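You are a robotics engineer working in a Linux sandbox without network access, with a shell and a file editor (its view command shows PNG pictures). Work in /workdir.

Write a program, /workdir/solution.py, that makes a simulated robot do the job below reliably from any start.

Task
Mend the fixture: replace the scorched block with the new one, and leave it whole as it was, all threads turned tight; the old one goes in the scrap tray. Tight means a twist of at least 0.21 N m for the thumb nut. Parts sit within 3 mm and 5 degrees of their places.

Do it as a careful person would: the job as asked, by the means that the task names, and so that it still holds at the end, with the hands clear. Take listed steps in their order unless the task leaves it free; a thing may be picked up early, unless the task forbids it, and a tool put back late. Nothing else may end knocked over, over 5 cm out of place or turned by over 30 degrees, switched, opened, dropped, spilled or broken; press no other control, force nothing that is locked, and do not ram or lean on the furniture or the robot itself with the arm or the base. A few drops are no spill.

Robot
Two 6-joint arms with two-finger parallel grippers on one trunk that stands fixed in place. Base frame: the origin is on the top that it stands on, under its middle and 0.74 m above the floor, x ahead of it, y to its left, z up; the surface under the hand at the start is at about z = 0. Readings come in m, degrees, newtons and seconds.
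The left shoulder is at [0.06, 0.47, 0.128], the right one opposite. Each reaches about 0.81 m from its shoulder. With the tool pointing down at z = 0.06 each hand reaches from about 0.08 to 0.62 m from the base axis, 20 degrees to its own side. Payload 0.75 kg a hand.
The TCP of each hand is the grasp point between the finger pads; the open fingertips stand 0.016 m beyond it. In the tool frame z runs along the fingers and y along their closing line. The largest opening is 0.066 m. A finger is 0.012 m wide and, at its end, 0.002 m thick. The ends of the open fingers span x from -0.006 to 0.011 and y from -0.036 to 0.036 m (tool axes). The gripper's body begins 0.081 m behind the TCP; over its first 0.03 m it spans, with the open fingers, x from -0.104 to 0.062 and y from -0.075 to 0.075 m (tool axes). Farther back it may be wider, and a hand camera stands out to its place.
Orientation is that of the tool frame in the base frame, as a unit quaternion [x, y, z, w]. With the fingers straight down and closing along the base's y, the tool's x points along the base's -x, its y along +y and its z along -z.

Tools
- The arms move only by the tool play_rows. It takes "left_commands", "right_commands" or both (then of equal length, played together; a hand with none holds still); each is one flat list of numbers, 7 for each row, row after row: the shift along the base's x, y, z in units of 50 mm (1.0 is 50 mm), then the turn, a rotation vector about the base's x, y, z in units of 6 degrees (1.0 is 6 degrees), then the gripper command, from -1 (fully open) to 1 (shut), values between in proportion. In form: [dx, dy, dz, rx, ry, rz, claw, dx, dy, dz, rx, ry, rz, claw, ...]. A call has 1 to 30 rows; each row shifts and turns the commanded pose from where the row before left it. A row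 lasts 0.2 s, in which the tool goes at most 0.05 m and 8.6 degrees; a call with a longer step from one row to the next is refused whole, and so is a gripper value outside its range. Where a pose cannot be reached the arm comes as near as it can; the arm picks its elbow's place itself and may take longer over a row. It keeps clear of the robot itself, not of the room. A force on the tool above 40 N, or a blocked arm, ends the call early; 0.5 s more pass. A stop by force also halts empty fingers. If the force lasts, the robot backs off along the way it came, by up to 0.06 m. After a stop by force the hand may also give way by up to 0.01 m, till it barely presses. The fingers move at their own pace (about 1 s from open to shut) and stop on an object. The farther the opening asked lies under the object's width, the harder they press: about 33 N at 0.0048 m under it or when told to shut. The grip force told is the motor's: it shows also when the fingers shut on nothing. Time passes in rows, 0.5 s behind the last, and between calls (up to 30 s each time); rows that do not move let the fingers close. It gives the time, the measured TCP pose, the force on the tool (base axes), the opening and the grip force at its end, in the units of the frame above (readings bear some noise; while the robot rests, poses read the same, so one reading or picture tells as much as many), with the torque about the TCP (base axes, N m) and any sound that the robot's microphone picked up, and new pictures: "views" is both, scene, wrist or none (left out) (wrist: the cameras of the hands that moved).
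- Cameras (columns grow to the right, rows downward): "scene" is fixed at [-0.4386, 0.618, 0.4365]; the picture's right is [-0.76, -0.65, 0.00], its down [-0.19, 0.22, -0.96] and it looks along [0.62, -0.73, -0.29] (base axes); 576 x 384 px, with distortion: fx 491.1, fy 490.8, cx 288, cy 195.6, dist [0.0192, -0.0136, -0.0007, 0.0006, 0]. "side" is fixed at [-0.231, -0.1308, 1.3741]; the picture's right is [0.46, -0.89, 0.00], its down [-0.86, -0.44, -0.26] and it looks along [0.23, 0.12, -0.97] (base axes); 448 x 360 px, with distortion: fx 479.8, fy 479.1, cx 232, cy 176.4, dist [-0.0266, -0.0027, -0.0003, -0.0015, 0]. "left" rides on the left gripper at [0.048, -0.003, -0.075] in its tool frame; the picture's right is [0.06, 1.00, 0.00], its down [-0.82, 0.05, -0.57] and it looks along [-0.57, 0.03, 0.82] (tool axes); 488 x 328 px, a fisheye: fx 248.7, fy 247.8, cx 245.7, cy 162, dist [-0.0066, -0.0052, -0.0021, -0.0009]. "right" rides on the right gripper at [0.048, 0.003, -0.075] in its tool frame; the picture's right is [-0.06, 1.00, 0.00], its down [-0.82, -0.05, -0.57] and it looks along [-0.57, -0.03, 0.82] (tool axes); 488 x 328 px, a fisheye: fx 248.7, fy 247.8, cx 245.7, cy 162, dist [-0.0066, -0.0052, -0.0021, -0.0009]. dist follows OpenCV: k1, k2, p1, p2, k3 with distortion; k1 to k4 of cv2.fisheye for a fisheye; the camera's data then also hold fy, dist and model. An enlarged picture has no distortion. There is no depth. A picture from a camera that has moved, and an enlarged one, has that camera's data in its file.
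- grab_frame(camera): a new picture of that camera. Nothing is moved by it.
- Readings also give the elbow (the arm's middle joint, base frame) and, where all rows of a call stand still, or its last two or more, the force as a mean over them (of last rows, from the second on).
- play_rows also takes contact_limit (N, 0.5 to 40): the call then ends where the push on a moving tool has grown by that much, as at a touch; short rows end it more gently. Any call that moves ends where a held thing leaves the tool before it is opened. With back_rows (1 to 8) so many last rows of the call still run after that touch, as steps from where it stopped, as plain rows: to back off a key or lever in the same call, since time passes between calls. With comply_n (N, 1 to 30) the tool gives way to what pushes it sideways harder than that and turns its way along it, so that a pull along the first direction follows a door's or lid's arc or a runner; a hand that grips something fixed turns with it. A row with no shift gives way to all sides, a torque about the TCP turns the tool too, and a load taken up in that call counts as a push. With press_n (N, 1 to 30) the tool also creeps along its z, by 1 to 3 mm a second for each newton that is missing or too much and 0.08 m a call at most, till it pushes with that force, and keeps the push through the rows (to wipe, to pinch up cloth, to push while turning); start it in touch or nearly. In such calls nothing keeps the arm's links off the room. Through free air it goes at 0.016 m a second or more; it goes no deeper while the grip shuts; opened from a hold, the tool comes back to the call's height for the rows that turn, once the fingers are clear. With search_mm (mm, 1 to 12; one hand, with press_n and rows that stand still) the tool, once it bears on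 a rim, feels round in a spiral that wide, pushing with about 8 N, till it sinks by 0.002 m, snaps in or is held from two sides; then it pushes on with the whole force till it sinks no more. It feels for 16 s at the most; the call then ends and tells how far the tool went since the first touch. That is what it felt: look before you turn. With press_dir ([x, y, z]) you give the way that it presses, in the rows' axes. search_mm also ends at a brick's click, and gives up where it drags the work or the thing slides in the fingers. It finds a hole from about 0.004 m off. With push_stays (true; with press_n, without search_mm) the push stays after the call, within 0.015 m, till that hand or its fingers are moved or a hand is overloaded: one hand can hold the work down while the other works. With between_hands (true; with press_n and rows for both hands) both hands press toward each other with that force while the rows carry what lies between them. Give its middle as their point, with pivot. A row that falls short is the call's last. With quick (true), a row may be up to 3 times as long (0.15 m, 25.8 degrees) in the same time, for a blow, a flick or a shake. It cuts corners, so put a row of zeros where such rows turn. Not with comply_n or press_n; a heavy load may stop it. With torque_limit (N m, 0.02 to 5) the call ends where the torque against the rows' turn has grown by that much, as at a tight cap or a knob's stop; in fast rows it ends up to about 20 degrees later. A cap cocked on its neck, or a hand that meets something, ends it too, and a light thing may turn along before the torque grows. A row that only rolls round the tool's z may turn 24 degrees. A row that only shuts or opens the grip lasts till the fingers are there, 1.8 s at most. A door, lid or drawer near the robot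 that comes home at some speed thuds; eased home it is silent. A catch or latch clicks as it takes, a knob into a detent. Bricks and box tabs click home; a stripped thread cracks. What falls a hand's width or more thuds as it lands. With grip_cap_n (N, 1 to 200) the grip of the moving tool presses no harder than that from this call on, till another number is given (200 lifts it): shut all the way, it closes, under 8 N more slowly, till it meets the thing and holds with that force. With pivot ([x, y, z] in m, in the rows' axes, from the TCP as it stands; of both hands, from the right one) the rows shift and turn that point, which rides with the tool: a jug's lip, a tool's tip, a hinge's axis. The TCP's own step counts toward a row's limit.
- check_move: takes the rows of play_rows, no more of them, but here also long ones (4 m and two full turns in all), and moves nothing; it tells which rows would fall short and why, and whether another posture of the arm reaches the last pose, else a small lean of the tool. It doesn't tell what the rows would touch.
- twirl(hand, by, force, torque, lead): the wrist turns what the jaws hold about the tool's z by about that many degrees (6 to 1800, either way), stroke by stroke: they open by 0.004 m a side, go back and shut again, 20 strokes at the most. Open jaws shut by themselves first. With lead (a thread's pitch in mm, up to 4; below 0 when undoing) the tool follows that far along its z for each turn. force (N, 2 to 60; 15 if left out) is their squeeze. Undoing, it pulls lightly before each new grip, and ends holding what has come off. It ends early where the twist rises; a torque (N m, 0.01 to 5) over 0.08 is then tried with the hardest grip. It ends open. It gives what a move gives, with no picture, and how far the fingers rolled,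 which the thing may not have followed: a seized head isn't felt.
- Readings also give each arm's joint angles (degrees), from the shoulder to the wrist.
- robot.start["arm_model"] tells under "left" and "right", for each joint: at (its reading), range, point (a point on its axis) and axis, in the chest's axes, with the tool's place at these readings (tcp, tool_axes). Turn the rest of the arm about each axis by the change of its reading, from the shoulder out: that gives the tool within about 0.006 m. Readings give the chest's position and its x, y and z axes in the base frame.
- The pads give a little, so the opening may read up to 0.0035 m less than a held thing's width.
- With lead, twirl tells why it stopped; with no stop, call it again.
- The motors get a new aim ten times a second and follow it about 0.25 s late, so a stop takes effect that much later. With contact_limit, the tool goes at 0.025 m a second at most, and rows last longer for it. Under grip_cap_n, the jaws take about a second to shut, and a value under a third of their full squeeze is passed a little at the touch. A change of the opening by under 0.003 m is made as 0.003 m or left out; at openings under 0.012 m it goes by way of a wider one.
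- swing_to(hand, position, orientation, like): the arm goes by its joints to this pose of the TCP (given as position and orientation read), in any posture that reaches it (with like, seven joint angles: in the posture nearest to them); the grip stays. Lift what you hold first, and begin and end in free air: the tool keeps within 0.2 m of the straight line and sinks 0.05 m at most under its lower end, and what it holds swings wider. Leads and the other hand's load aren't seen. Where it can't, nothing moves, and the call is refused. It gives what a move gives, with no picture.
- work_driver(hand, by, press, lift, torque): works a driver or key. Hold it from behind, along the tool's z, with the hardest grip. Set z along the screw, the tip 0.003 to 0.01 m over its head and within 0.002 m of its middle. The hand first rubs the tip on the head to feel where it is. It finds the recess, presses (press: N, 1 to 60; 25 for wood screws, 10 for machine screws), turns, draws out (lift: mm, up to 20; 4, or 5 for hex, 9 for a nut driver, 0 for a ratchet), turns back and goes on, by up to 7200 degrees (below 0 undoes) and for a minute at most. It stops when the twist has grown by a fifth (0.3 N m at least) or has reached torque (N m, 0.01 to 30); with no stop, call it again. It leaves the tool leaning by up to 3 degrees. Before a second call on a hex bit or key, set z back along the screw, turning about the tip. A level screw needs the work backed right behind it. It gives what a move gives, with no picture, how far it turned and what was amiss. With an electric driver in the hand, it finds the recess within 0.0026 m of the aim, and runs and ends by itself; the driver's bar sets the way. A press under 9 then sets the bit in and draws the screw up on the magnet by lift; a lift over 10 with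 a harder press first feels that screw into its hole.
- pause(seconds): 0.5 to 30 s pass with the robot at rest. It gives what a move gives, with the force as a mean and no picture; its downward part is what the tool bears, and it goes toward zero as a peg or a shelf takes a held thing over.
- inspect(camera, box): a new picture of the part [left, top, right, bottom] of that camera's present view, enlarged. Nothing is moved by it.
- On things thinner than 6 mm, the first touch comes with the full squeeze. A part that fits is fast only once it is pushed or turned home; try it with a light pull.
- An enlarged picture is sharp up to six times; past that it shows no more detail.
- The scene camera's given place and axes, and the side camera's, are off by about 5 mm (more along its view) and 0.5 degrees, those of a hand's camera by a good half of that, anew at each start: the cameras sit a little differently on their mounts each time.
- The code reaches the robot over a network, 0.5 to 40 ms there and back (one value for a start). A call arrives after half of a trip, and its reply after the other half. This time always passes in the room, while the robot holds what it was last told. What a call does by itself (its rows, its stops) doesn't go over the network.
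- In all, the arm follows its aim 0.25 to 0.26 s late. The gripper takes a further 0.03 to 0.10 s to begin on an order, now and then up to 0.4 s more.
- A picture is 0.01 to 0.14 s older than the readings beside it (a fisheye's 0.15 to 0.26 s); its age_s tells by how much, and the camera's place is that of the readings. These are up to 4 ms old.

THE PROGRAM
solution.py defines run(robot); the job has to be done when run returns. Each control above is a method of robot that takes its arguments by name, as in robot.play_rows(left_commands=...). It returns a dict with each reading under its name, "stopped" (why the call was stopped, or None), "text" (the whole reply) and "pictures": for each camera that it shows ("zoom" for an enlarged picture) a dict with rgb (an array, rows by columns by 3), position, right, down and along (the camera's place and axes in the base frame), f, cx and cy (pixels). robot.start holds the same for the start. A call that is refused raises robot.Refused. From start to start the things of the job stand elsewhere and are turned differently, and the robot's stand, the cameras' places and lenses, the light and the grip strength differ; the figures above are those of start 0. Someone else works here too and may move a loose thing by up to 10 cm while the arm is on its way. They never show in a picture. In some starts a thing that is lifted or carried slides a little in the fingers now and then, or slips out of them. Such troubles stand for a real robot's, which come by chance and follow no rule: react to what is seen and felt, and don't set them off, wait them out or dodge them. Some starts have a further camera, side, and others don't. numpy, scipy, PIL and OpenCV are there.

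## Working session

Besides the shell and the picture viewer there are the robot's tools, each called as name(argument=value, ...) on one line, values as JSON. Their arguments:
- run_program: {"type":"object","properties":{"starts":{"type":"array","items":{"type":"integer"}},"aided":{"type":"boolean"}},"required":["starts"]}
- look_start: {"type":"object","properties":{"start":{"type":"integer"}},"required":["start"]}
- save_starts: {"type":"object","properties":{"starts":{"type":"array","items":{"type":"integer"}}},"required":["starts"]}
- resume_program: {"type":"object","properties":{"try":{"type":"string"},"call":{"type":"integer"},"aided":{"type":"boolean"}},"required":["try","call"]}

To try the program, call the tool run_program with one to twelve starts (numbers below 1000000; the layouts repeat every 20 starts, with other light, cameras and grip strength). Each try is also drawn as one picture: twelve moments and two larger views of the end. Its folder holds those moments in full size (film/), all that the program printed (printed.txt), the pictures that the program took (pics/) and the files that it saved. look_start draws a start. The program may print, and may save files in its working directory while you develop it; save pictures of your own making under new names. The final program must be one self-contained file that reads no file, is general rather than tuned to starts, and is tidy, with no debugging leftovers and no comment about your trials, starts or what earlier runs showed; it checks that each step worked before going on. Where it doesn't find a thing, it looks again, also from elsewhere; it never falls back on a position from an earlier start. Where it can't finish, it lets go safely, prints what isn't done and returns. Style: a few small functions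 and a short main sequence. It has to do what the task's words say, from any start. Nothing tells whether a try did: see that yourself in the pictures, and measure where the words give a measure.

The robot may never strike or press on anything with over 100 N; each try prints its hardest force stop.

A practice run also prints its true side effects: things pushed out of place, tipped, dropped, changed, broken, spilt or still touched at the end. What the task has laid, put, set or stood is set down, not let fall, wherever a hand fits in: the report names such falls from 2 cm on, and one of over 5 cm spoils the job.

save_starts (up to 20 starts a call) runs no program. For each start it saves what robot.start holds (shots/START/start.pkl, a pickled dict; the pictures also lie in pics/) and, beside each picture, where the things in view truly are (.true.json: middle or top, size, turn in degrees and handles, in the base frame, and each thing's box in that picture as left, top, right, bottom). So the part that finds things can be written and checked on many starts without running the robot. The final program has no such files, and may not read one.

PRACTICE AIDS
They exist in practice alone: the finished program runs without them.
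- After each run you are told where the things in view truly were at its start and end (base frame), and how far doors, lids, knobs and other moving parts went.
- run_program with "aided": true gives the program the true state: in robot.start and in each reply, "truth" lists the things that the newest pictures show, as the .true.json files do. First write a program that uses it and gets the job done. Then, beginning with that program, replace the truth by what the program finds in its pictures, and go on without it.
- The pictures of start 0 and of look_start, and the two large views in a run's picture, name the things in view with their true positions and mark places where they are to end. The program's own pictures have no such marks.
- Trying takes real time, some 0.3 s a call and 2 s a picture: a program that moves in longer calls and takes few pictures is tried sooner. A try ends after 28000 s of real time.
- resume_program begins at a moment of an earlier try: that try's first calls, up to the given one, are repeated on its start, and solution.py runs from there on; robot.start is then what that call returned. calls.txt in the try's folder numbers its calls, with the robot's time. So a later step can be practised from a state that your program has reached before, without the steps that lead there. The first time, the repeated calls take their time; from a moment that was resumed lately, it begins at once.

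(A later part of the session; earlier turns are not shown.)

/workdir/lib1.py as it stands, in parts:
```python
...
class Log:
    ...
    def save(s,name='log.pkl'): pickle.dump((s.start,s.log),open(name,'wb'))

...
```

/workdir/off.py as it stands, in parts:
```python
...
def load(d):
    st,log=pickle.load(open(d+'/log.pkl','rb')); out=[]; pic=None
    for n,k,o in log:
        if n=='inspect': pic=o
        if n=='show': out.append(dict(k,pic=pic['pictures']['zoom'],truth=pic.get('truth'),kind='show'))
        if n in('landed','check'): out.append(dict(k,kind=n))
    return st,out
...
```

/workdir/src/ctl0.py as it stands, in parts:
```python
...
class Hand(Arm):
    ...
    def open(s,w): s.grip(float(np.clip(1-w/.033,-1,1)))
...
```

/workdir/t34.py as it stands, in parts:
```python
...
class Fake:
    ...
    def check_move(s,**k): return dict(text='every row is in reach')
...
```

View /workdir/runs/025_start565/film.png

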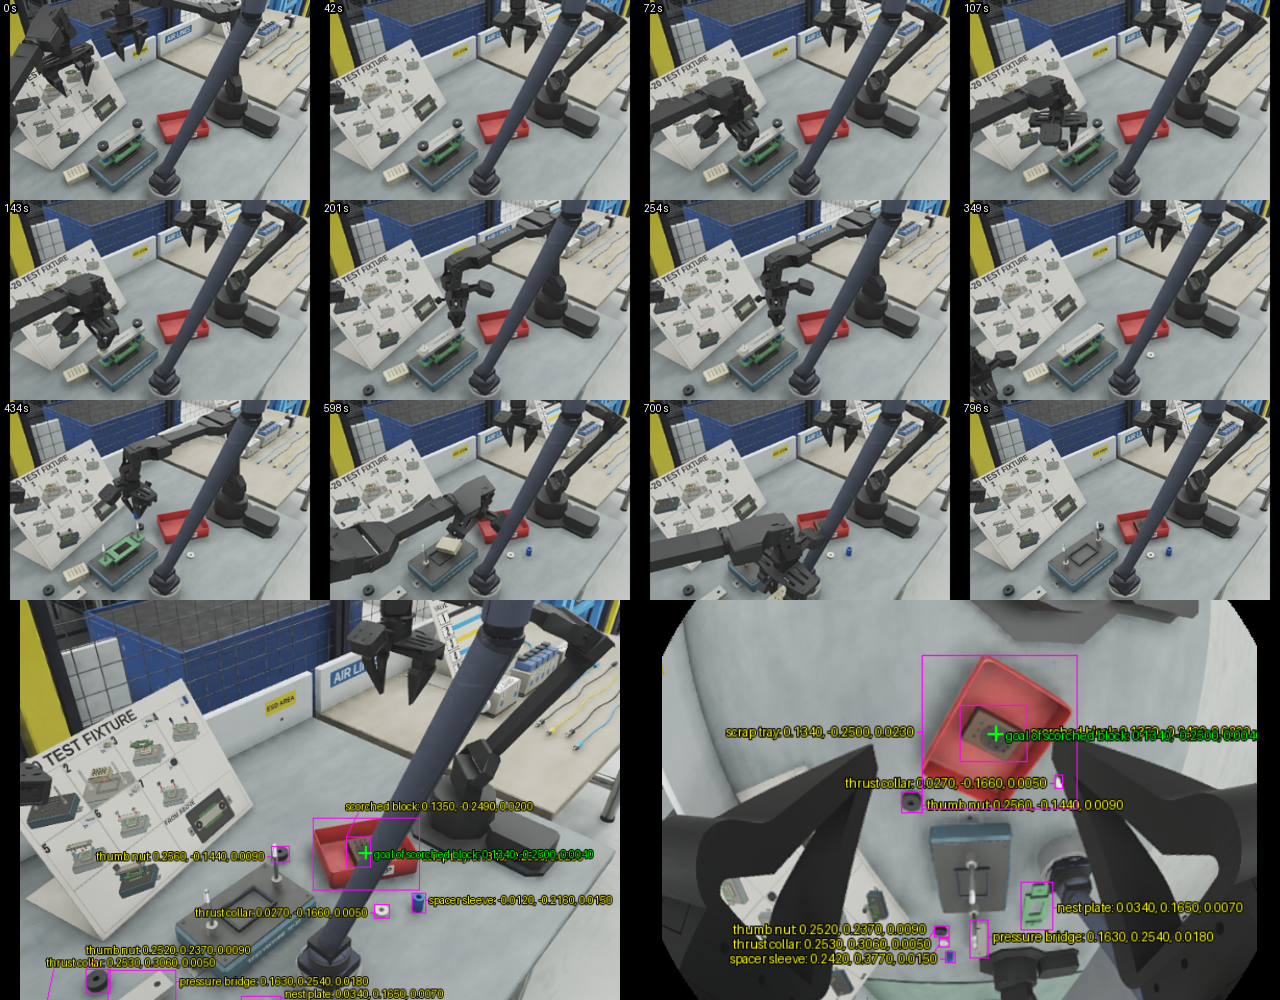

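```bash
cd /workdir && ls runs/025_start565 && ls runs/025_start565/pics | tail -50 && grep -n -i "stopped\|left the tool" runs/025_start565/calls.txt | head; sed -n '560,716p' runs/025_start565/calls.txt | cut -c1-160
```

```text
calls.txt
film
film.png
pics
printed.txt
solution.py
439_zoom.json
439_zoom.png
444_zoom.json
444_zoom.png
459_zoom.json
459_zoom.png
470_zoom.json
470_zoom.png
473_zoom.json
473_zoom.png
485_zoom.json
485_zoom.png
487_zoom.json
487_zoom.png
495_zoom.json
495_zoom.png
498_zoom.json
498_zoom.png
503_zoom.json
503_zoom.png
513_zoom.json
513_zoom.png
515_zoom.json
515_zoom.png
523_zoom.json
523_zoom.png
526_zoom.json
526_zoom.png
545_zoom.json
545_zoom.png
553_zoom.json
553_zoom.png
555_zoom.json
555_zoom.png
562_zoom.json
562_zoom.png
565_zoom.json
565_zoom.png
586_zoom.json
586_zoom.png
593_zoom.json
593_zoom.png
595_zoom.json
595_zoom.png
602_zoom.json
602_zoom.png
605_zoom.json
605_zoom.png
611_zoom.json
611_zoom.png
560 699.8 s play_rows
561 700.8 s pause
562 700.9 s inspect
563 701.0 s check_move
564 701.7 s play_rows
565 702.6 s check_move
566 702.6 s check_move
567 704.6 s play_rows
568 705.5 s check_move
569 705.6 s check_move
570 708.3 s play_rows
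571 709.3 s check_move
572 709.4 s check_move
573 711.9 s play_rows
574 712.8 s check_move
575 712.9 s check_move
576 714.2 s play_rows
577 715.2 s check_move
578 715.2 s check_move
579 715.3 s check_move
580 715.4 s check_move
581 715.4 s check_move
582 715.4 s check_move
583 715.5 s check_move
584 715.5 s check_move
585 715.6 s check_move
586 715.6 s check_move
587 715.7 s check_move
588 715.7 s check_move
589 715.8 s check_move
590 715.8 s check_move
591 715.9 s check_move
592 715.9 s check_move
593 716.0 s check_move
594 716.0 s check_move
595 716.1 s check_move
596 716.1 s check_move
597 716.2 s check_move
598 716.2 s check_move
599 716.3 s check_move
600 716.3 s check_move
601 716.3 s check_move
602 716.4 s check_move
603 716.4 s check_move
604 716.5 s check_move
605 716.5 s check_move
606 716.6 s check_move
607 716.6 s check_move
608 716.7 s check_move
609 716.7 s check_move
610 716.8 s check_move
611 716.8 s check_move
612 716.9 s check_move
613 716.9 s check_move
614 717.0 s check_move
615 717.0 s check_move
616 717.0 s check_move
617 717.1 s check_move
618 717.1 s check_move
619 717.2 s check_move
620 717.2 s check_move
621 717.3 s check_move
622 717.3 s check_move
623 717.4 s check_move
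624 717.4 s check_move
625 717.5 s check_move
626 717.5 s check_move
627 717.6 s check_move
628 717.6 s check_move
629 717.7 s check_move
630 717.7 s check_move
631 717.8 s check_move
632 717.8 s check_move
633 717.9 s check_move
634 717.9 s check_move
635 718.0 s check_move
636 718.0 s check_move
637 718.7 s play_rows
638 719.7 s play_rows
639 720.6 s play_rows
640 721.6 s play_rows
641 722.5 s play_rows
642 723.5 s play_rows
643 724.4 s play_rows
644 725.4 s play_rows
645 726.4 s play_rows
646 727.3 s play_rows
647 728.3 s play_rows
648 729.2 s play_rows
649 730.2 s play_rows
650 731.1 s play_rows
651 732.0 s play_rows
652 733.0 s play_rows
653 733.9 s play_rows
654 734.9 s play_rows
655 735.8 s play_rows
656 736.8 s play_rows
657 737.7 s play_rows
658 738.7 s play_rows
659 739.6 s play_rows
660 740.5 s play_rows
661 741.5 s play_rows
662 742.4 s play_rows
663 743.4 s play_rows
664 744.3 s play_rows
665 745.2 s play_rows
666 746.2 s play_rows
667 747.1 s play_rows
668 748.1 s play_rows
669 749.0 s play_rows
670 750.0 s play_rows
671 750.9 s play_rows
672 751.9 s play_rows
673 752.8 s play_rows
674 753.8 s play_rows
675 754.7 s play_rows
676 755.6 s play_rows
677 756.6 s play_rows
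678 757.5 s play_rows
679 758.5 s play_rows
680 759.4 s play_rows
681 760.4 s play_rows
682 761.3 s play_rows
683 762.3 s play_rows
684 763.2 s play_rows
685 764.1 s play_rows
686 765.1 s play_rows
687 766.0 s play_rows
688 767.0 s play_rows
689 767.9 s play_rows
690 768.9 s play_rows
691 769.8 s play_rows
692 770.8 s play_rows
693 771.7 s play_rows
694 772.7 s play_rows
695 773.6 s play_rows
696 774.5 s play_rows
697 775.5 s play_rows
698 776.4 s play_rows
699 777.4 s play_rows
700 778.3 s play_rows
701 779.3 s play_rows
702 780.2 s play_rows
703 781.2 s play_rows
704 782.1 s play_rows
705 783.0 s play_rows
706 784.0 s play_rows
707 784.9 s play_rows
708 785.9 s play_rows
709 786.8 s play_rows
710 787.8 s play_rows
711 788.5 s play_rows
712 789.4 s play_rows
713 792.0 s play_rows
714 792.0 s check_move
715 796.4 s play_rows
716 796.4 s check_move
```

```bash
cd /workdir && cat p/z_dev.py 2>/dev/null | head -150; ls p; sed -n '440,562p' runs/025_start565/calls.txt | awk '{printf "%s %s %s; ", $1,$2,$4}'; cat > tmp/mont.py <<'E'
import sys,json,glob,numpy as np
from PIL import Image,ImageDraw
d=sys.argv[1]; lo=int(sys.argv[2]); hi=int(sys.argv[3])
fs=[f for f in sorted(glob.glob(d+'/pics/*_zoom.png'),key=lambda f:int(f.split('/')[-1].split('_')[0])) if lo<=int(f.split('/')[-1].split('_')[0])<=hi]
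n=5;S=300
M=Image.new('RGB',(n*S,((len(fs)+n-1)//n)*S))
for i,f in enumerate(fs):
    im=Image.open(f).convert('RGB');im.thumbnail((S,S));j=json.load(open(f[:-3]+'json'))
    ImageDraw.Draw(im).text((2,2),f.split('/')[-1]+' '+str(np.round(j.get('position',j.get('camera',{}).get('position',[0])),3)),fill=(255,255,0))
    M.paste(im,(i%n*S,i//n*S))
M.save(sys.argv[4])
E
python3 tmp/mont.py runs/025_start565 485 700 tmp/m565.png
```

```text
# ======================= development harness
import pickle, time, traceback, base64, zlib, io, sys
np.set_printoptions(precision=2, suppress=True, linewidth=200)
OUT = open('out.txt', 'w'); STATE = {}
def mm(v): return (np.asarray(v) * 1000).round(1)
def note(*a): r = STATE['robot']; print('%4d %5.0f' % (r.n, r.t), *a, file=OUT, flush=True)
def extra(o): return ' ; '.join(l for l in o['text'].split('\n') if not l.startswith(('left', 'right', 'chest', 't:', 'truth')))[:300]
class Log:
    def __init__(s, robot): s.r = robot; s.start = robot.start; s.Refused = robot.Refused; s.log = []; s.n = 0; s.t = 0
    def __getattr__(s, name):
        def f(**k):
            o = getattr(s.r, name)(**k); s.n += 1; s.t = o.get('t', s.t)
            c = dict(o)
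            if c.get('pictures'): c['pictures'] = {a: dict(p, rgb=cv2.imencode('.jpg', p['rgb'][:, :, ::-1], [1, 96, cv2.IMWRITE_JPEG_SAMPLING_FACTOR, cv2.IMWRITE_JPEG_SAMPLING_FACTOR_444])[1]) for a, p in c['pictures'].items()}
            s.log.append((name, dict(k, n=s.n), c))
            if name not in ('inspect', 'grab_frame') and extra(o) and not o.get('stopped') and 'every row' not in o['text']: note('TEXT', extra(o))
            return o
        return f
def show(hand, view, D=None):
    im = np.clip(view.image[:, :, ::-1], 0, 255).astype('u1').copy()
    for uv, res, w in getattr(view, 'last', []):
        for p, r, ww in zip(uv, res, w):
            cv2.circle(im, tuple(int(x) for x in np.round(p * 8)), 5, (0, 255, 0) if ww > 0 and abs(r) < 1 else (0, 0, 255), -1, cv2.LINE_AA, 3)
    r = STATE['robot']; cv2.imwrite('d%04d.jpg' % r.n, im)
    r.log.append(('show', dict(n=r.n, hand=hand.name, cam=view.T, T=hand.T, q=hand.q, D=D, gain=hand.gain, width=hand.width, held=hand.held and hand.held.name, parts=[(p.name, p.T, p.mounted) for p in hand.parts]), None))
NAMES = {'nut': 'thumb nut', 'collar': 'thrust collar', 'sleeve': 'spacer sleeve', 'bridge': 'pressure bridge', 'plate': 'nest plate'}
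def snap(hand, part=None):
    r = STATE['robot']; o = r.grab_frame(camera='scene'); cv2.imwrite('s%04d.jpg' % r.n, o['pictures']['scene']['rgb'][:, :, ::-1])
    for t in o.get('truth', []): (not part or t['name'] == NAMES.get(part.name, part.name)) and note('    truth', t['name'], t.get('centre'), t.get('yaw'), t.get('tilt'), t.get('foot_top_z'))
def checkpoint(name, *args):
    hands = STATE['hands']; parts = hands[0].parts; r = STATE['robot']
    note('=====', name, *[getattr(a, 'name', getattr(a, '__name__', '')) for a in args])
    r.log.append(('check', dict(n=r.n, name=name, hands=[{k: parts.index(v) if isinstance(v, Part) else v for k, v in h.__dict__.items() if k not in ('robot', 'parts', 'o', 'other')} for h in hands],
                                parts=[{k: v for k, v in p.__dict__.items() if k not in ('solids', 'points', 'hands')} for p in parts]), None))
def restore(robot, c):
    parts = []
    for d in c['parts']: p = Part(d['name']); keep = {k: getattr(p, k) for k in ('width', 'hold', 'entry', 'size')}; p.__dict__.update(d, **keep); parts.append(p)
    hands = []
    for d in c['hands']:
        h = Hand.__new__(Hand); h.__dict__.update(d, robot=robot, parts=parts, o=robot.start); h.held = None if h.held is None else parts[h.held]; hands.append(h)
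    hands[0].other, hands[1].other = hands[::-1]; STATE['hands'] = hands; robot.n = c['n']
    return hands, parts
_run = run
def run(robot):
    robot = STATE['robot'] = Log(robot); t0 = time.time()
    try:
        if 'CHECK' in globals(): resume(*restore(robot, pickle.loads(zlib.decompress(base64.b64decode(CHECK)))))
        else: _run(robot)
    except Exception:
        note(traceback.format_exc()); print('CRASH', traceback.format_exc()[-300:])
    finally:
        pickle.dump(({k: v for k, v in robot.start.items() if k != 'pictures'}, robot.log), open('log.pkl', 'wb'))
        print('real %.0f s' % (time.time() - t0))
a_geo.py
b_model.py
c_vis.py
d_arm.py
e_job.py
z_dev.py
440 556.3 pause; 441 556.3 inspect; 442 560.3 pause; 443 560.3 inspect; 444 564.0 check_move; 445 564.0 check_move; 446 565.5 play_rows; 447 566.5 play_rows; 448 568.0 play_rows; 449 569.1 pause; 450 569.1 inspect; 451 570.5 play_rows; 452 571.5 pause; 453 571.6 inspect; 454 573.0 play_rows; 455 574.6 play_rows; 456 577.0 play_rows; 457 578.0 pause; 458 578.0 inspect; 459 578.2 check_move; 460 580.5 play_rows; 461 581.3 play_rows; 462 582.2 play_rows; 463 584.3 play_rows; 464 584.4 check_move; 465 584.4 check_move; 466 585.5 play_rows; 467 586.6 pause; 468 586.6 inspect; 469 590.8 pause; 470 590.8 inspect; 471 595.1 check_move; 472 595.1 check_move; 473 598.5 play_rows; 474 599.2 play_rows; 475 600.4 play_rows; 476 601.4 pause; 477 601.4 inspect; 478 602.8 play_rows; 479 603.9 pause; 480 603.9 inspect; 481 605.3 play_rows; 482 607.0 play_rows; 483 608.9 play_rows; 484 610.0 check_move; 485 610.0 check_move; 486 614.0 play_rows; 487 616.2 play_rows; 488 617.3 play_rows; 489 618.3 play_rows; 490 619.2 play_rows; 491 620.1 play_rows; 492 621.1 play_rows; 493 622.0 play_rows; 494 623.0 play_rows; 495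 623.7 play_rows; 496 624.7 play_rows; 497 626.0 play_rows; 498 627.0 pause; 499 627.1 inspect; 500 629.6 play_rows; 501 630.6 play_rows; 502 630.6 check_move; 503 630.7 check_move; 504 633.0 play_rows; 505 634.0 pause; 506 634.1 inspect; 507 638.2 pause; 508 638.2 inspect; 509 642.2 check_move; 510 642.2 check_move; 511 643.2 play_rows; 512 643.9 play_rows; 513 645.2 play_rows; 514 646.3 pause; 515 646.3 inspect; 516 647.7 play_rows; 517 648.7 pause; 518 648.8 inspect; 519 650.2 play_rows; 520 651.9 play_rows; 521 654.2 play_rows; 522 655.1 check_move; 523 655.2 check_move; 524 658.1 play_rows; 525 660.3 play_rows; 526 661.4 play_rows; 527 662.4 play_rows; 528 663.3 play_rows; 529 664.3 play_rows; 530 665.2 play_rows; 531 666.1 play_rows; 532 667.1 play_rows; 533 668.0 play_rows; 534 668.8 play_rows; 535 669.7 play_rows; 536 671.1 play_rows; 537 672.1 pause; 538 672.1 inspect; 539 674.9 play_rows; 540 675.8 play_rows; 541 675.9 check_move; 542 675.9 check_move; 543 678.3 play_rows; 544 679.3 pause; 545 679.3 inspect; 546 683.5 pause; 547 683.6 inspect; 548 687.4 check_move; 549 687.4 check_move; 550 688.3 play_rows; 551 689.1 play_rows; 552 690.6 play_rows; 553 691.7 pause; 554 691.7 inspect; 555 693.1 play_rows; 556 694.1 pause; 557 694.2 inspect; 558 695.6 play_rows; 559 697.2 play_rows; 560 699.8 play_rows; 561 700.8 pause; 562 700.9 inspect; 
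```

View /workdir/tmp/m565.png

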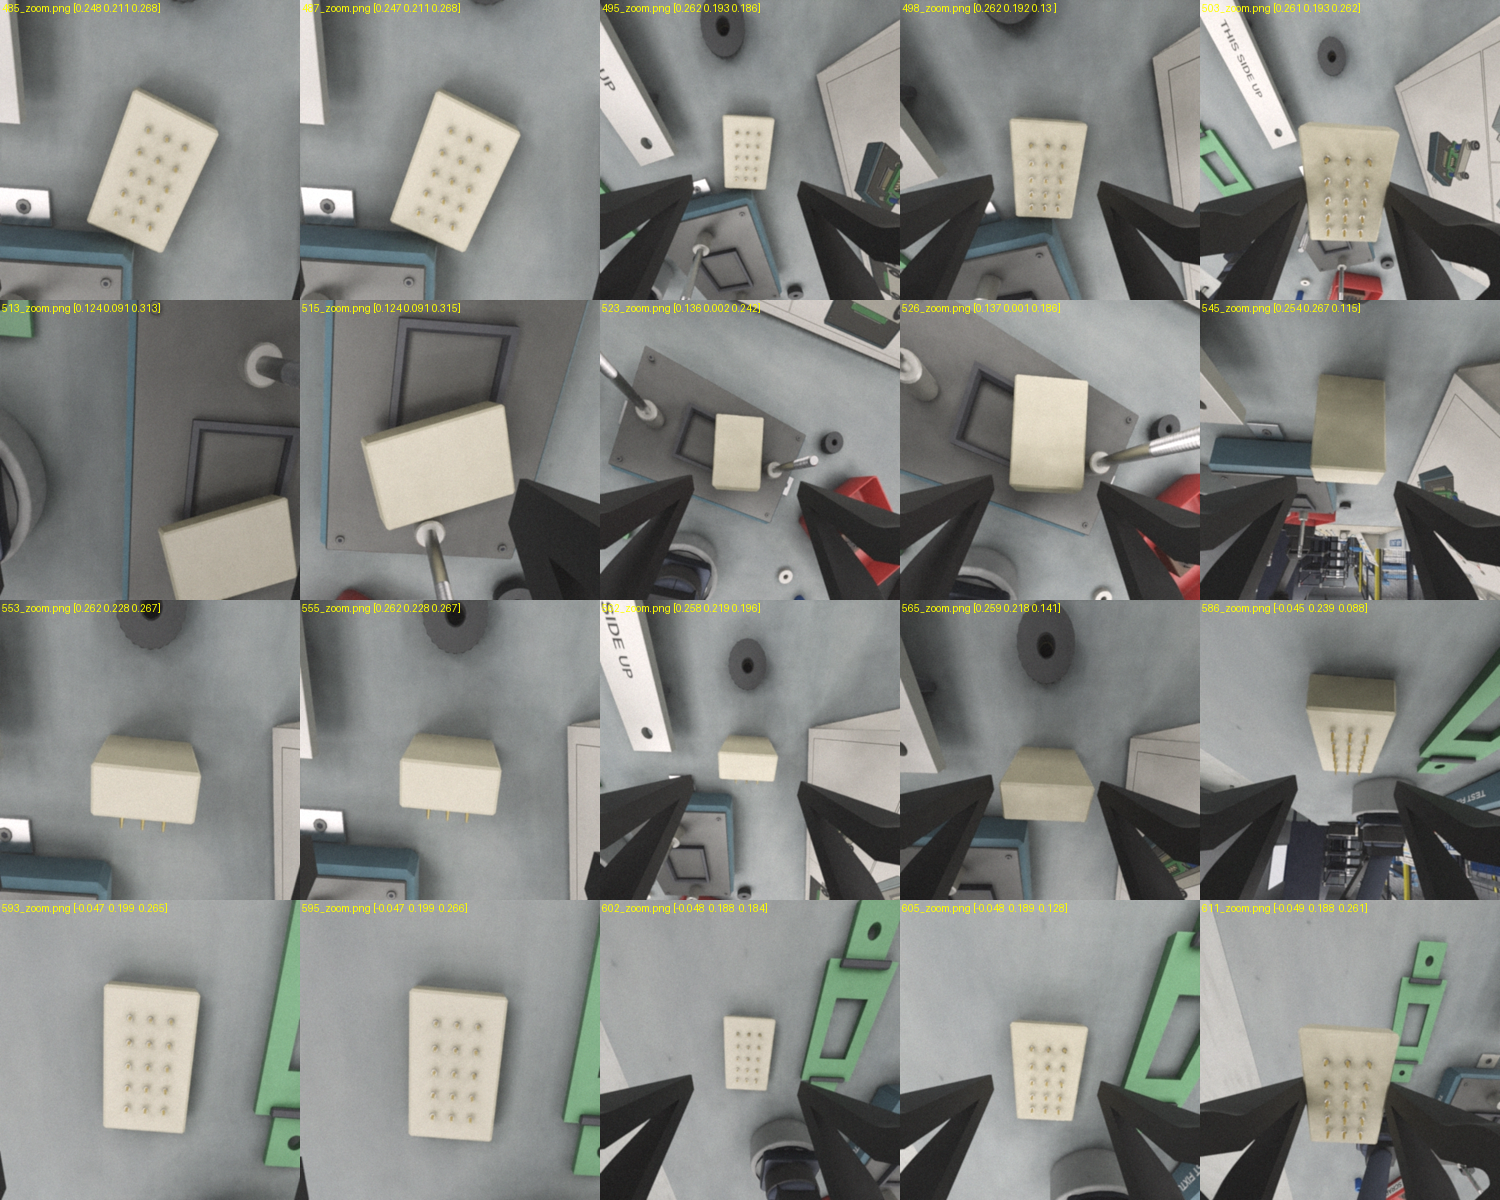

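```bash
cd /workdir && cat > solution.py <<'E'
def run(robot):
    print(robot.start["text"])
    print("stopped:", robot.start.get("stopped"))
    o = robot.play_rows(left_commands=[0,0,0,0,0,0,1])
    print(o["text"])
    o = robot.play_rows(left_commands=[0,.4,0,0,0,0,1]*3)
    print(o["text"])
E
```

```text
(no output)
```

resume_program(try="025_start565", call=564)

```text
start 565: the program ran to its end; ended at 704 s after 2 calls; force stops 0; side effects: tf block is still touched; picture: runs/026_start565/film.png
truly, at the start (base frame, m): new block middle [0.243, 0.146, 0.016], turned -104.0 degrees; nest plate middle [0.17, 0.01, 0.073], turned -90.0 degrees; pressure bridge middle [0.17, 0.01, 0.099], turned -90.0 degrees; spacer sleeve middle [0.17, 0.078, 0.09], turned -90.0 degrees; thrust collar middle [0.17, 0.078, 0.121], turned -90.0 degrees; spacer sleeve middle [0.17, -0.058, 0.09], turned -90.0 degrees; thrust collar middle [0.17, -0.058, 0.121], turned -90.0 degrees; thumb nut middle [0.17, 0.078, 0.134], turned -90.0 degrees; thumb nut middle [0.17, -0.058, 0.134], turned -90.0 degrees; scorched block middle [0.17, 0.01, 0.06], turned -90.0 degrees; scrap bin top [0.134, -0.25, 0.004], turned -122.0 degrees; leaflet middle [0.461, 0.009, 0.133], turned -77.0 degrees; scrap tray middle [0.134, -0.25, 0.023], turned -122.0 degrees
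truly, at the end (base frame, m): new block middle [-0.043, 0.186, 0.176], turned -90.0 degrees; nest plate middle [0.034, 0.165, 0.007], turned -90.0 degrees; pressure bridge middle [0.163, 0.254, 0.018], turned -90.0 degrees; spacer sleeve middle [0.242, 0.377, 0.015], turned -89.0 degrees; thrust collar middle [0.253, 0.306, 0.005], turned -90.0 degrees; spacer sleeve middle [-0.012, -0.216, 0.015], turned -89.0 degrees; thrust collar middle [0.027, -0.166, 0.005], turned -90.0 degrees; thumb nut middle [0.252, 0.237, 0.009], turned 47.0 degrees; thumb nut middle [0.256, -0.144, 0.009], turned 79.0 degrees; scorched block middle [0.135, -0.249, 0.02], turned -32.0 degrees; scrap bin top [0.134, -0.25, 0.004], turned -122.0 degrees; scrap tray middle [0.134, -0.25, 0.023], turned -122.0 degrees

left_force: [2.5, 7.4, -3.9]
left_torque: [-0.53, 0.08, -0.06]
left_gripper_width: 0.0451
left_gripper_force: 31.7
left_joint angles: [106.1, 0.8, 0.0, 97.6, -1.4, 86.8, 13.4]
left_elbow: [0.042, 0.4091, 0.427]
left hand out of reach, approached as far as the arm can: row 1 (row 1: the arm would meet the robot's body; short by 0.009 m and 1.0 degrees)
right_position: [0.1694, -0.3563, 0.3041]
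right_orientation: [0.71, -0.704, 0.012, 0.002]
right_force: [0.2, -0.3, 0.5]
right_torque: [0.01, 0.01, 0.02]
right_gripper_width: 0.0613
right_gripper_force: 0.1
right_joint angles: [48.0, -35.4, 0.0, 106.6, -1.6, 109.2, -43.1]
right_elbow: [-0.0239, -0.5631, 0.407]
left joints allow a turn about the tool's z of: [0.0, -160.0]
chest position: [0.0001, -0.0001, 0.1279]
chest axes: [[1.0, 0.0, 0.0], [0.0, 1.0, 0.0], [0.0, 0.0, 1.0]]
stopped: None
t: 702.5
left_position: [-0.0302, 0.1394, 0.1845]
left_orientation: [0.724, 0.688, 0.045, -0.012]
left_force: [0.9, 6.4, -3.3]
left_mean force: [1.17, 7.31, -2.84]
left_torque: [-0.5, 0.07, -0.05]
left_gripper_width: 0.0451
left_gripper_force: 31.8
left_joint angles: [106.1, 0.8, 0.0, 97.6, -1.4, 86.8, 13.3]
left_elbow: [0.042, 0.4091, 0.427]
right_position: [0.1694, -0.3563, 0.3041]
right_orientation: [0.71, -0.704, 0.012, 0.002]
right_force: [0.5, 0.1, -0.1]
right_mean force: [0.02, -0.18, 0.42]
right_torque: [0.0, 0.02, 0.02]
right_gripper_width: 0.0613
right_gripper_force: 0.0
right_joint angles: [48.0, -35.4, 0.0, 106.6, -1.6, 109.2, -43.1]
right_elbow: [-0.0239, -0.5631, 0.407]
left joints allow a turn about the tool's z of: [0.0, -160.0]
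chest position: [0.0001, -0.0001, 0.1279]
chest axes: [[1.0, 0.0, 0.0], [0.0, 1.0, 0.0], [0.0, 0.0, 1.0]]
t: 703.6
left_position: [-0.0281, 0.1934, 0.1838]
left_orientation: [0.721, 0.691, 0.048, -0.011]
left_force: [-0.9, -3.9, 0.4]
left_torque: [0.12, -0.06, 0.01]
left_gripper_width: 0.0451
left_gripper_force: 31.5
left_joint angles: [108.6, -8.6, 0.0, 108.3, -1.4, 85.9, 16.3]
left_elbow: [0.056, 0.457, 0.434]
right_position: [0.1694, -0.3563, 0.3041]
right_orientation: [0.71, -0.704, 0.012, 0.002]
right_force: [-0.2, -0.8, 0.2]
right_torque: [0.01, 0.0, 0.01]
right_gripper_width: 0.0613
right_gripper_force: 0.0
right_joint angles: [48.0, -35.4, 0.0, 106.6, -1.6, 109.2, -43.1]
right_elbow: [-0.0239, -0.5631, 0.407]
left joints allow a turn about the tool's z of: [190.0, -150.0]
chest position: [0.0001, -0.0001, 0.1279]
chest axes: [[1.0, 0.0, 0.0], [0.0, 1.0, 0.0], [0.0, 0.0, 1.0]]
```

```bash
cd /workdir && grep -h "out of reach" runs/0[12]*/out.txt | cut -c1-260 | awk '{$1="";$2="";print}' | sed -E 's/[0-9.]+/N/g' | sort | uniq -c | sort -rn | head -12; echo; grep -H "approached as far" runs/0[12]*/out.txt | cut -c1-260 | head -40; cat > solution.py <<'E'
import numpy as np
def brief(o): return ' ; '.join(l for l in o['text'].split('\n') if not l.startswith(('left_', 'right_', 'chest', 't:')) or l.startswith('left_pos'))
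def run(robot):
    print(brief(robot.start))
    p = np.array(robot.start["left_position"])
    for goal in ([.12, .024, .184], [.14, .25, .27]):
        d = (np.array(goal) - p) / .05
        for n in (1, 2, 4, 8):
            print(goal, n, brief(robot.check_move(left_commands=[*(d / n).tolist(), 0, 0, 0, 1] * n)))
    d = (np.array([.12, .024, .184]) - p) / .05
    o = robot.play_rows(left_commands=[*(d / 30).tolist(), 0, 0, 0, 1] * 30)
    print(list(o), brief(o))
    o = robot.play_rows(left_commands=[0, 0, 0, 0, 0, 0, 1])
    print(brief(o))
    o = robot.play_rows(left_commands=[0, .2, 0, 0, 0, 0, 1] * 5)
    print(brief(o))
E
```

```text
(no output)
```

resume_program(try="025_start565", call=561)

```text
start 565: the program ran to its end; ended at 710 s after 11 calls; force stops 0; side effects: tf block is still touched; picture: runs/027_start565/film.png
truly, at the start (base frame, m): new block middle [0.243, 0.146, 0.016], turned -104.0 degrees; nest plate middle [0.17, 0.01, 0.073], turned -90.0 degrees; pressure bridge middle [0.17, 0.01, 0.099], turned -90.0 degrees; spacer sleeve middle [0.17, 0.078, 0.09], turned -90.0 degrees; thrust collar middle [0.17, 0.078, 0.121], turned -90.0 degrees; spacer sleeve middle [0.17, -0.058, 0.09], turned -90.0 degrees; thrust collar middle [0.17, -0.058, 0.121], turned -90.0 degrees; thumb nut middle [0.17, 0.078, 0.134], turned -90.0 degrees; thumb nut middle [0.17, -0.058, 0.134], turned -90.0 degrees; scorched block middle [0.17, 0.01, 0.06], turned -90.0 degrees; scrap bin top [0.134, -0.25, 0.004], turned -122.0 degrees; leaflet middle [0.461, 0.009, 0.133], turned -77.0 degrees; scrap tray middle [0.134, -0.25, 0.023], turned -122.0 degrees
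truly, at the end (base frame, m): new block middle [0.107, 0.061, 0.179], turned -90.0 degrees; nest plate middle [0.034, 0.165, 0.007], turned -90.0 degrees; pressure bridge middle [0.163, 0.254, 0.018], turned -90.0 degrees; spacer sleeve middle [0.242, 0.377, 0.015], turned -89.0 degrees; thrust collar middle [0.253, 0.306, 0.005], turned -90.0 degrees; spacer sleeve middle [-0.012, -0.216, 0.015], turned -89.0 degrees; thrust collar middle [0.027, -0.166, 0.005], turned -90.0 degrees; thumb nut middle [0.252, 0.237, 0.009], turned 47.0 degrees; thumb nut middle [0.256, -0.144, 0.009], turned 79.0 degrees; scorched block middle [0.135, -0.249, 0.02], turned -32.0 degrees; scrap bin top [0.134, -0.25, 0.004], turned -122.0 degrees; scrap tray middle [0.134, -0.25, 0.023], turned -122.0 degrees; leaflet middle [0.461, 0.009, 0.133], turned -77.0 degrees
left_position: [-0.0432, 0.1468, 0.1823]
[0.12, 0.024, 0.184] 1 every row is in reach
[0.12, 0.024, 0.184] 2 every row is in reach
[0.12, 0.024, 0.184] 4 every row is in reach
[0.12, 0.024, 0.184] 8 every row is in reach
[0.14, 0.25, 0.27] 1 every row is in reach
[0.14, 0.25, 0.27] 2 every row is in reach
[0.14, 0.25, 0.27] 4 every row is in reach
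[0.14, 0.25, 0.27] 8 every row is in reach
['stopped', 'text', 't', 'left_position', 'left_orientation', 'left_force', 'left_torque', 'left_gripper_width', 'left_gripper_force', 'left_joint angles', 'left_elbow', 'right_position', 'right_orientation', 'right_force', 'right_torque', 'right_gripper_width', 'right_gripper_force', 'right_joint angles', 'right_elbow', "left joints allow a turn about the tool's z of", 'chest position', 'chest axes', 'pictures'] left_position: [0.1161, 0.0239, 0.1903] ; left joints allow a turn about the tool's z of: [160.0, -180.0]
left_position: [0.1162, 0.0238, 0.1904] ; left joints allow a turn about the tool's z of: [160.0, -180.0]
left_position: [0.1167, 0.0702, 0.1866] ; left joints allow a turn about the tool's z of: [160.0, -180.0]
```

```bash
cd /workdir && cat > tmp/short.py <<'E'
import pickle,glob,sys,re
from multiprocessing import Pool
def f(p):
    out=[]
    try: st,log=pickle.load(open(p,'rb'))
    except Exception as e: return []
    for name,k,o in log:
        if name=='play_rows':
            for l in o['text'].split('\n'):
                if re.match(r'(left|right) ',l) and 'joints allow' not in l:
                    rows=len(k.get('left_commands') or k.get('right_commands'))//7
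                    out.append((p.split('/')[1],k['n'],rows,l[:230]))
    return out
if __name__=='__main__':
    ps=sorted(sum((glob.glob(f'runs/{a}*/log.pkl') for a in sys.argv[1:]),[]))
    with Pool(4) as P:
        for r in P.map(f,ps):
            for x in r[:6]: print(*x)
            if len(r)>6: print('   ...',len(r))
    print(len(ps))
E
python3 tmp/short.py 01 02 | tail -70
```

```text
010_start101 849 16 right hand out of reach, approached as far as the arm can: row 1 (row 1: joint 6 at its end (1 is at the shoulder); short by 0.003 m and 2.0 degrees)
011_start206 562 4 left hand out of reach, approached as far as the arm can: row 2 (row 2: the arm would meet the robot's body; short by 0.009 m and 0.0 degrees)
011_start206 565 7 left hand out of reach, approached as far as the arm can: row 4 (row 4: the arm would meet the robot's body; short by 0.008 m and 0.0 degrees)
011_start206 568 7 left hand out of reach, approached as far as the arm can: row 6 (row 6: the arm would meet the robot's body; short by 0.003 m and 0.0 degrees)
011_start211 454 5 right hand out of reach, approached as far as the arm can: row 1 (row 1: the arm would meet the robot's body; short by 0.011 m and 0.0 degrees)
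011_start211 457 8 right hand out of reach, approached as far as the arm can: row 4 (row 4: the arm would meet the robot's body; short by 0.01 m and 0.0 degrees)
011_start212 392 12 left hand out of reach, approached as far as the arm can: row 1 (row 1: the arm would meet the robot's body; short by 0.014 m and 0.0 degrees)
011_start215 939 11 left hand out of reach, approached as far as the arm can: row 8 (row 8: the arm would meet the robot's body; short by 0.02 m and 1.0 degrees)
016_start320 169 2 left hand out of reach, approached as far as the arm can: row 1 (row 1: the arm would meet the robot's body; short by 0.003 m and 0.0 degrees)
016_start320 170 2 left hand out of reach, approached as far as the arm can: row 1 (row 1: the arm would meet the robot's body; short by 0.007 m and 1.0 degrees)
016_start320 181 21 left hand out of reach, approached as far as the arm can: row 20 (row 20: the arm would meet the robot's body; short by 0.002 m and 6.0 degrees)
019_start442 653 16 right hand out of reach, approached as far as the arm can: row 12 (row 12: joint 5 at its end (1 is at the shoulder); short by 0.02 m and 0.0 degrees)
019_start442 663 7 right hand out of reach, approached as far as the arm can: row 6 (row 6: joint 5 at its end (1 is at the shoulder); short by 0.008 m and 1.0 degrees)
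019_start442 671 7 right hand out of reach, approached as far as the arm can: row 5 (row 5: the arm is stretched; short by 0.02 m and 0.0 degrees)
019_start450 640 8 left hand out of reach, approached as far as the arm can: row 1 (row 1: the arm can't take that pose from this posture; short by 0.008 m and 0.0 degrees)
019_start450 642 8 left hand out of reach, approached as far as the arm can: row 1 (row 1: the arm can't take that pose from this posture; short by 0.044 m and 0.0 degrees)
019_start450 644 8 left hand out of reach, approached as far as the arm can: row 1 (row 1: the arm can't take that pose from this posture; short by 0.047 m and 1.0 degrees)
019_start450 646 8 left hand out of reach, approached as far as the arm can: row 1 (row 1: the arm can't take that pose from this posture; short by 0.046 m and 0.0 degrees)
019_start450 648 8 left hand out of reach, approached as far as the arm can: row 2 (row 2: joint 6 at its end (1 is at the shoulder); short by 0.051 m and 1.0 degrees)
019_start450 650 11 left hand out of reach, approached as far as the arm can: row 1 (row 1: joint 6 at its end (1 is at the shoulder); short by 0.035 m and 1.0 degrees)
019_start455 876 4 right hand out of reach, approached as far as the arm can: row 3 (row 3: the arm can't take that pose from this posture; short by 0.008 m and 2.0 degrees)
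019_start459 566 9 left hand out of reach, approached as far as the arm can: row 1 (row 1: the arm can't take that pose from this posture; short by 0.026 m and 1.0 degrees)
019_start459 743 4 left hand out of reach, approached as far as the arm can: row 3 (row 3: the arm can't take that pose from this posture; short by 0.013 m and 2.0 degrees)
019_start459 747 8 left hand out of reach, approached as far as the arm can: row 1 (row 1: the arm can't take that pose from this posture; short by 0.011 m and 2.0 degrees)
019_start459 748 10 left hand out of reach, approached as far as the arm can: row 1 (row 1: the arm can't take that pose from this posture; short by 0.035 m and 1.0 degrees)
019_start459 749 10 left hand out of reach, approached as far as the arm can: row 3 (row 3: the arm would meet the robot's body; short by 0.038 m and 1.0 degrees)
020_start462 1182 5 left hand out of reach, approached as far as the arm can: row 4 (row 4: the arm would meet the robot's body; short by 0.005 m and 0.0 degrees)
020_start462 1183 2 left hand out of reach, approached as far as the arm can: row 1 (row 1: the arm would meet the robot's body; short by 0.012 m and 2.0 degrees)
020_start468 589 4 right hand out of reach, approached as far as the arm can: row 1 (row 1: the arm would meet the robot's body; short by 0.005 m and 0.0 degrees)
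128
```

```bash
cd /workdir && ls runs/025_start571/pics | grep png | sort -n | tr '\n' ' ' | sed 's/_zoom.png//g'; ls runs/025_start571/film
```

```text
000_left.png 000_right.png 000_scene.png 000_side.png 003 007 013 020 027 034 042 050 053 115 130 139 143 200 217 224 227 232 249 258 261 267 284 290 294 300 317 323 326 335 352 360 363 368 385 393 397 403 419 429 434 437 446 452 464 474 477 484 488 491 504 513 516 524 528 531 573 584 587 593 597 600 638 648 651 657 661 664 703 711 714 721 725 728 739 748 757 766 773 779 796 808 818 828 841 851 862 886 893 895 903 906 911 916 919 930 939 951 968 979 991 1000 1010 1019 1028 1039 1049 1059 1083 1090 1092 1099 1102 1123 1130 1132 1139 1142 1163 1170 1172 1179 1182 1200 1207 1209 1217 1220 1225 1229 1232 1242 1262 1276 1284 1288 1296 1300 1303 1324 1334 1337 1343 1347 1350 1370 1378 1381 1387 1391 1394 1405 1522 1531 1534 1541 1545 1548 1561 1656 1663 00_0s.png
01_61s.png
02_115s.png
03_185s.png
04_286s.png
05_438s.png
06_605s.png
07_787s.png
08_968s.png
09_1190s.png
10_1462s.png
11_1732s.png
```

```bash
cd /workdir && python3 tmp/mont.py runs/025_start571 703 911 tmp/m571.png; python3 tmp/mont.py runs/025_start571 916 1296 tmp/m571b.png
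```

```text
(no output)
```

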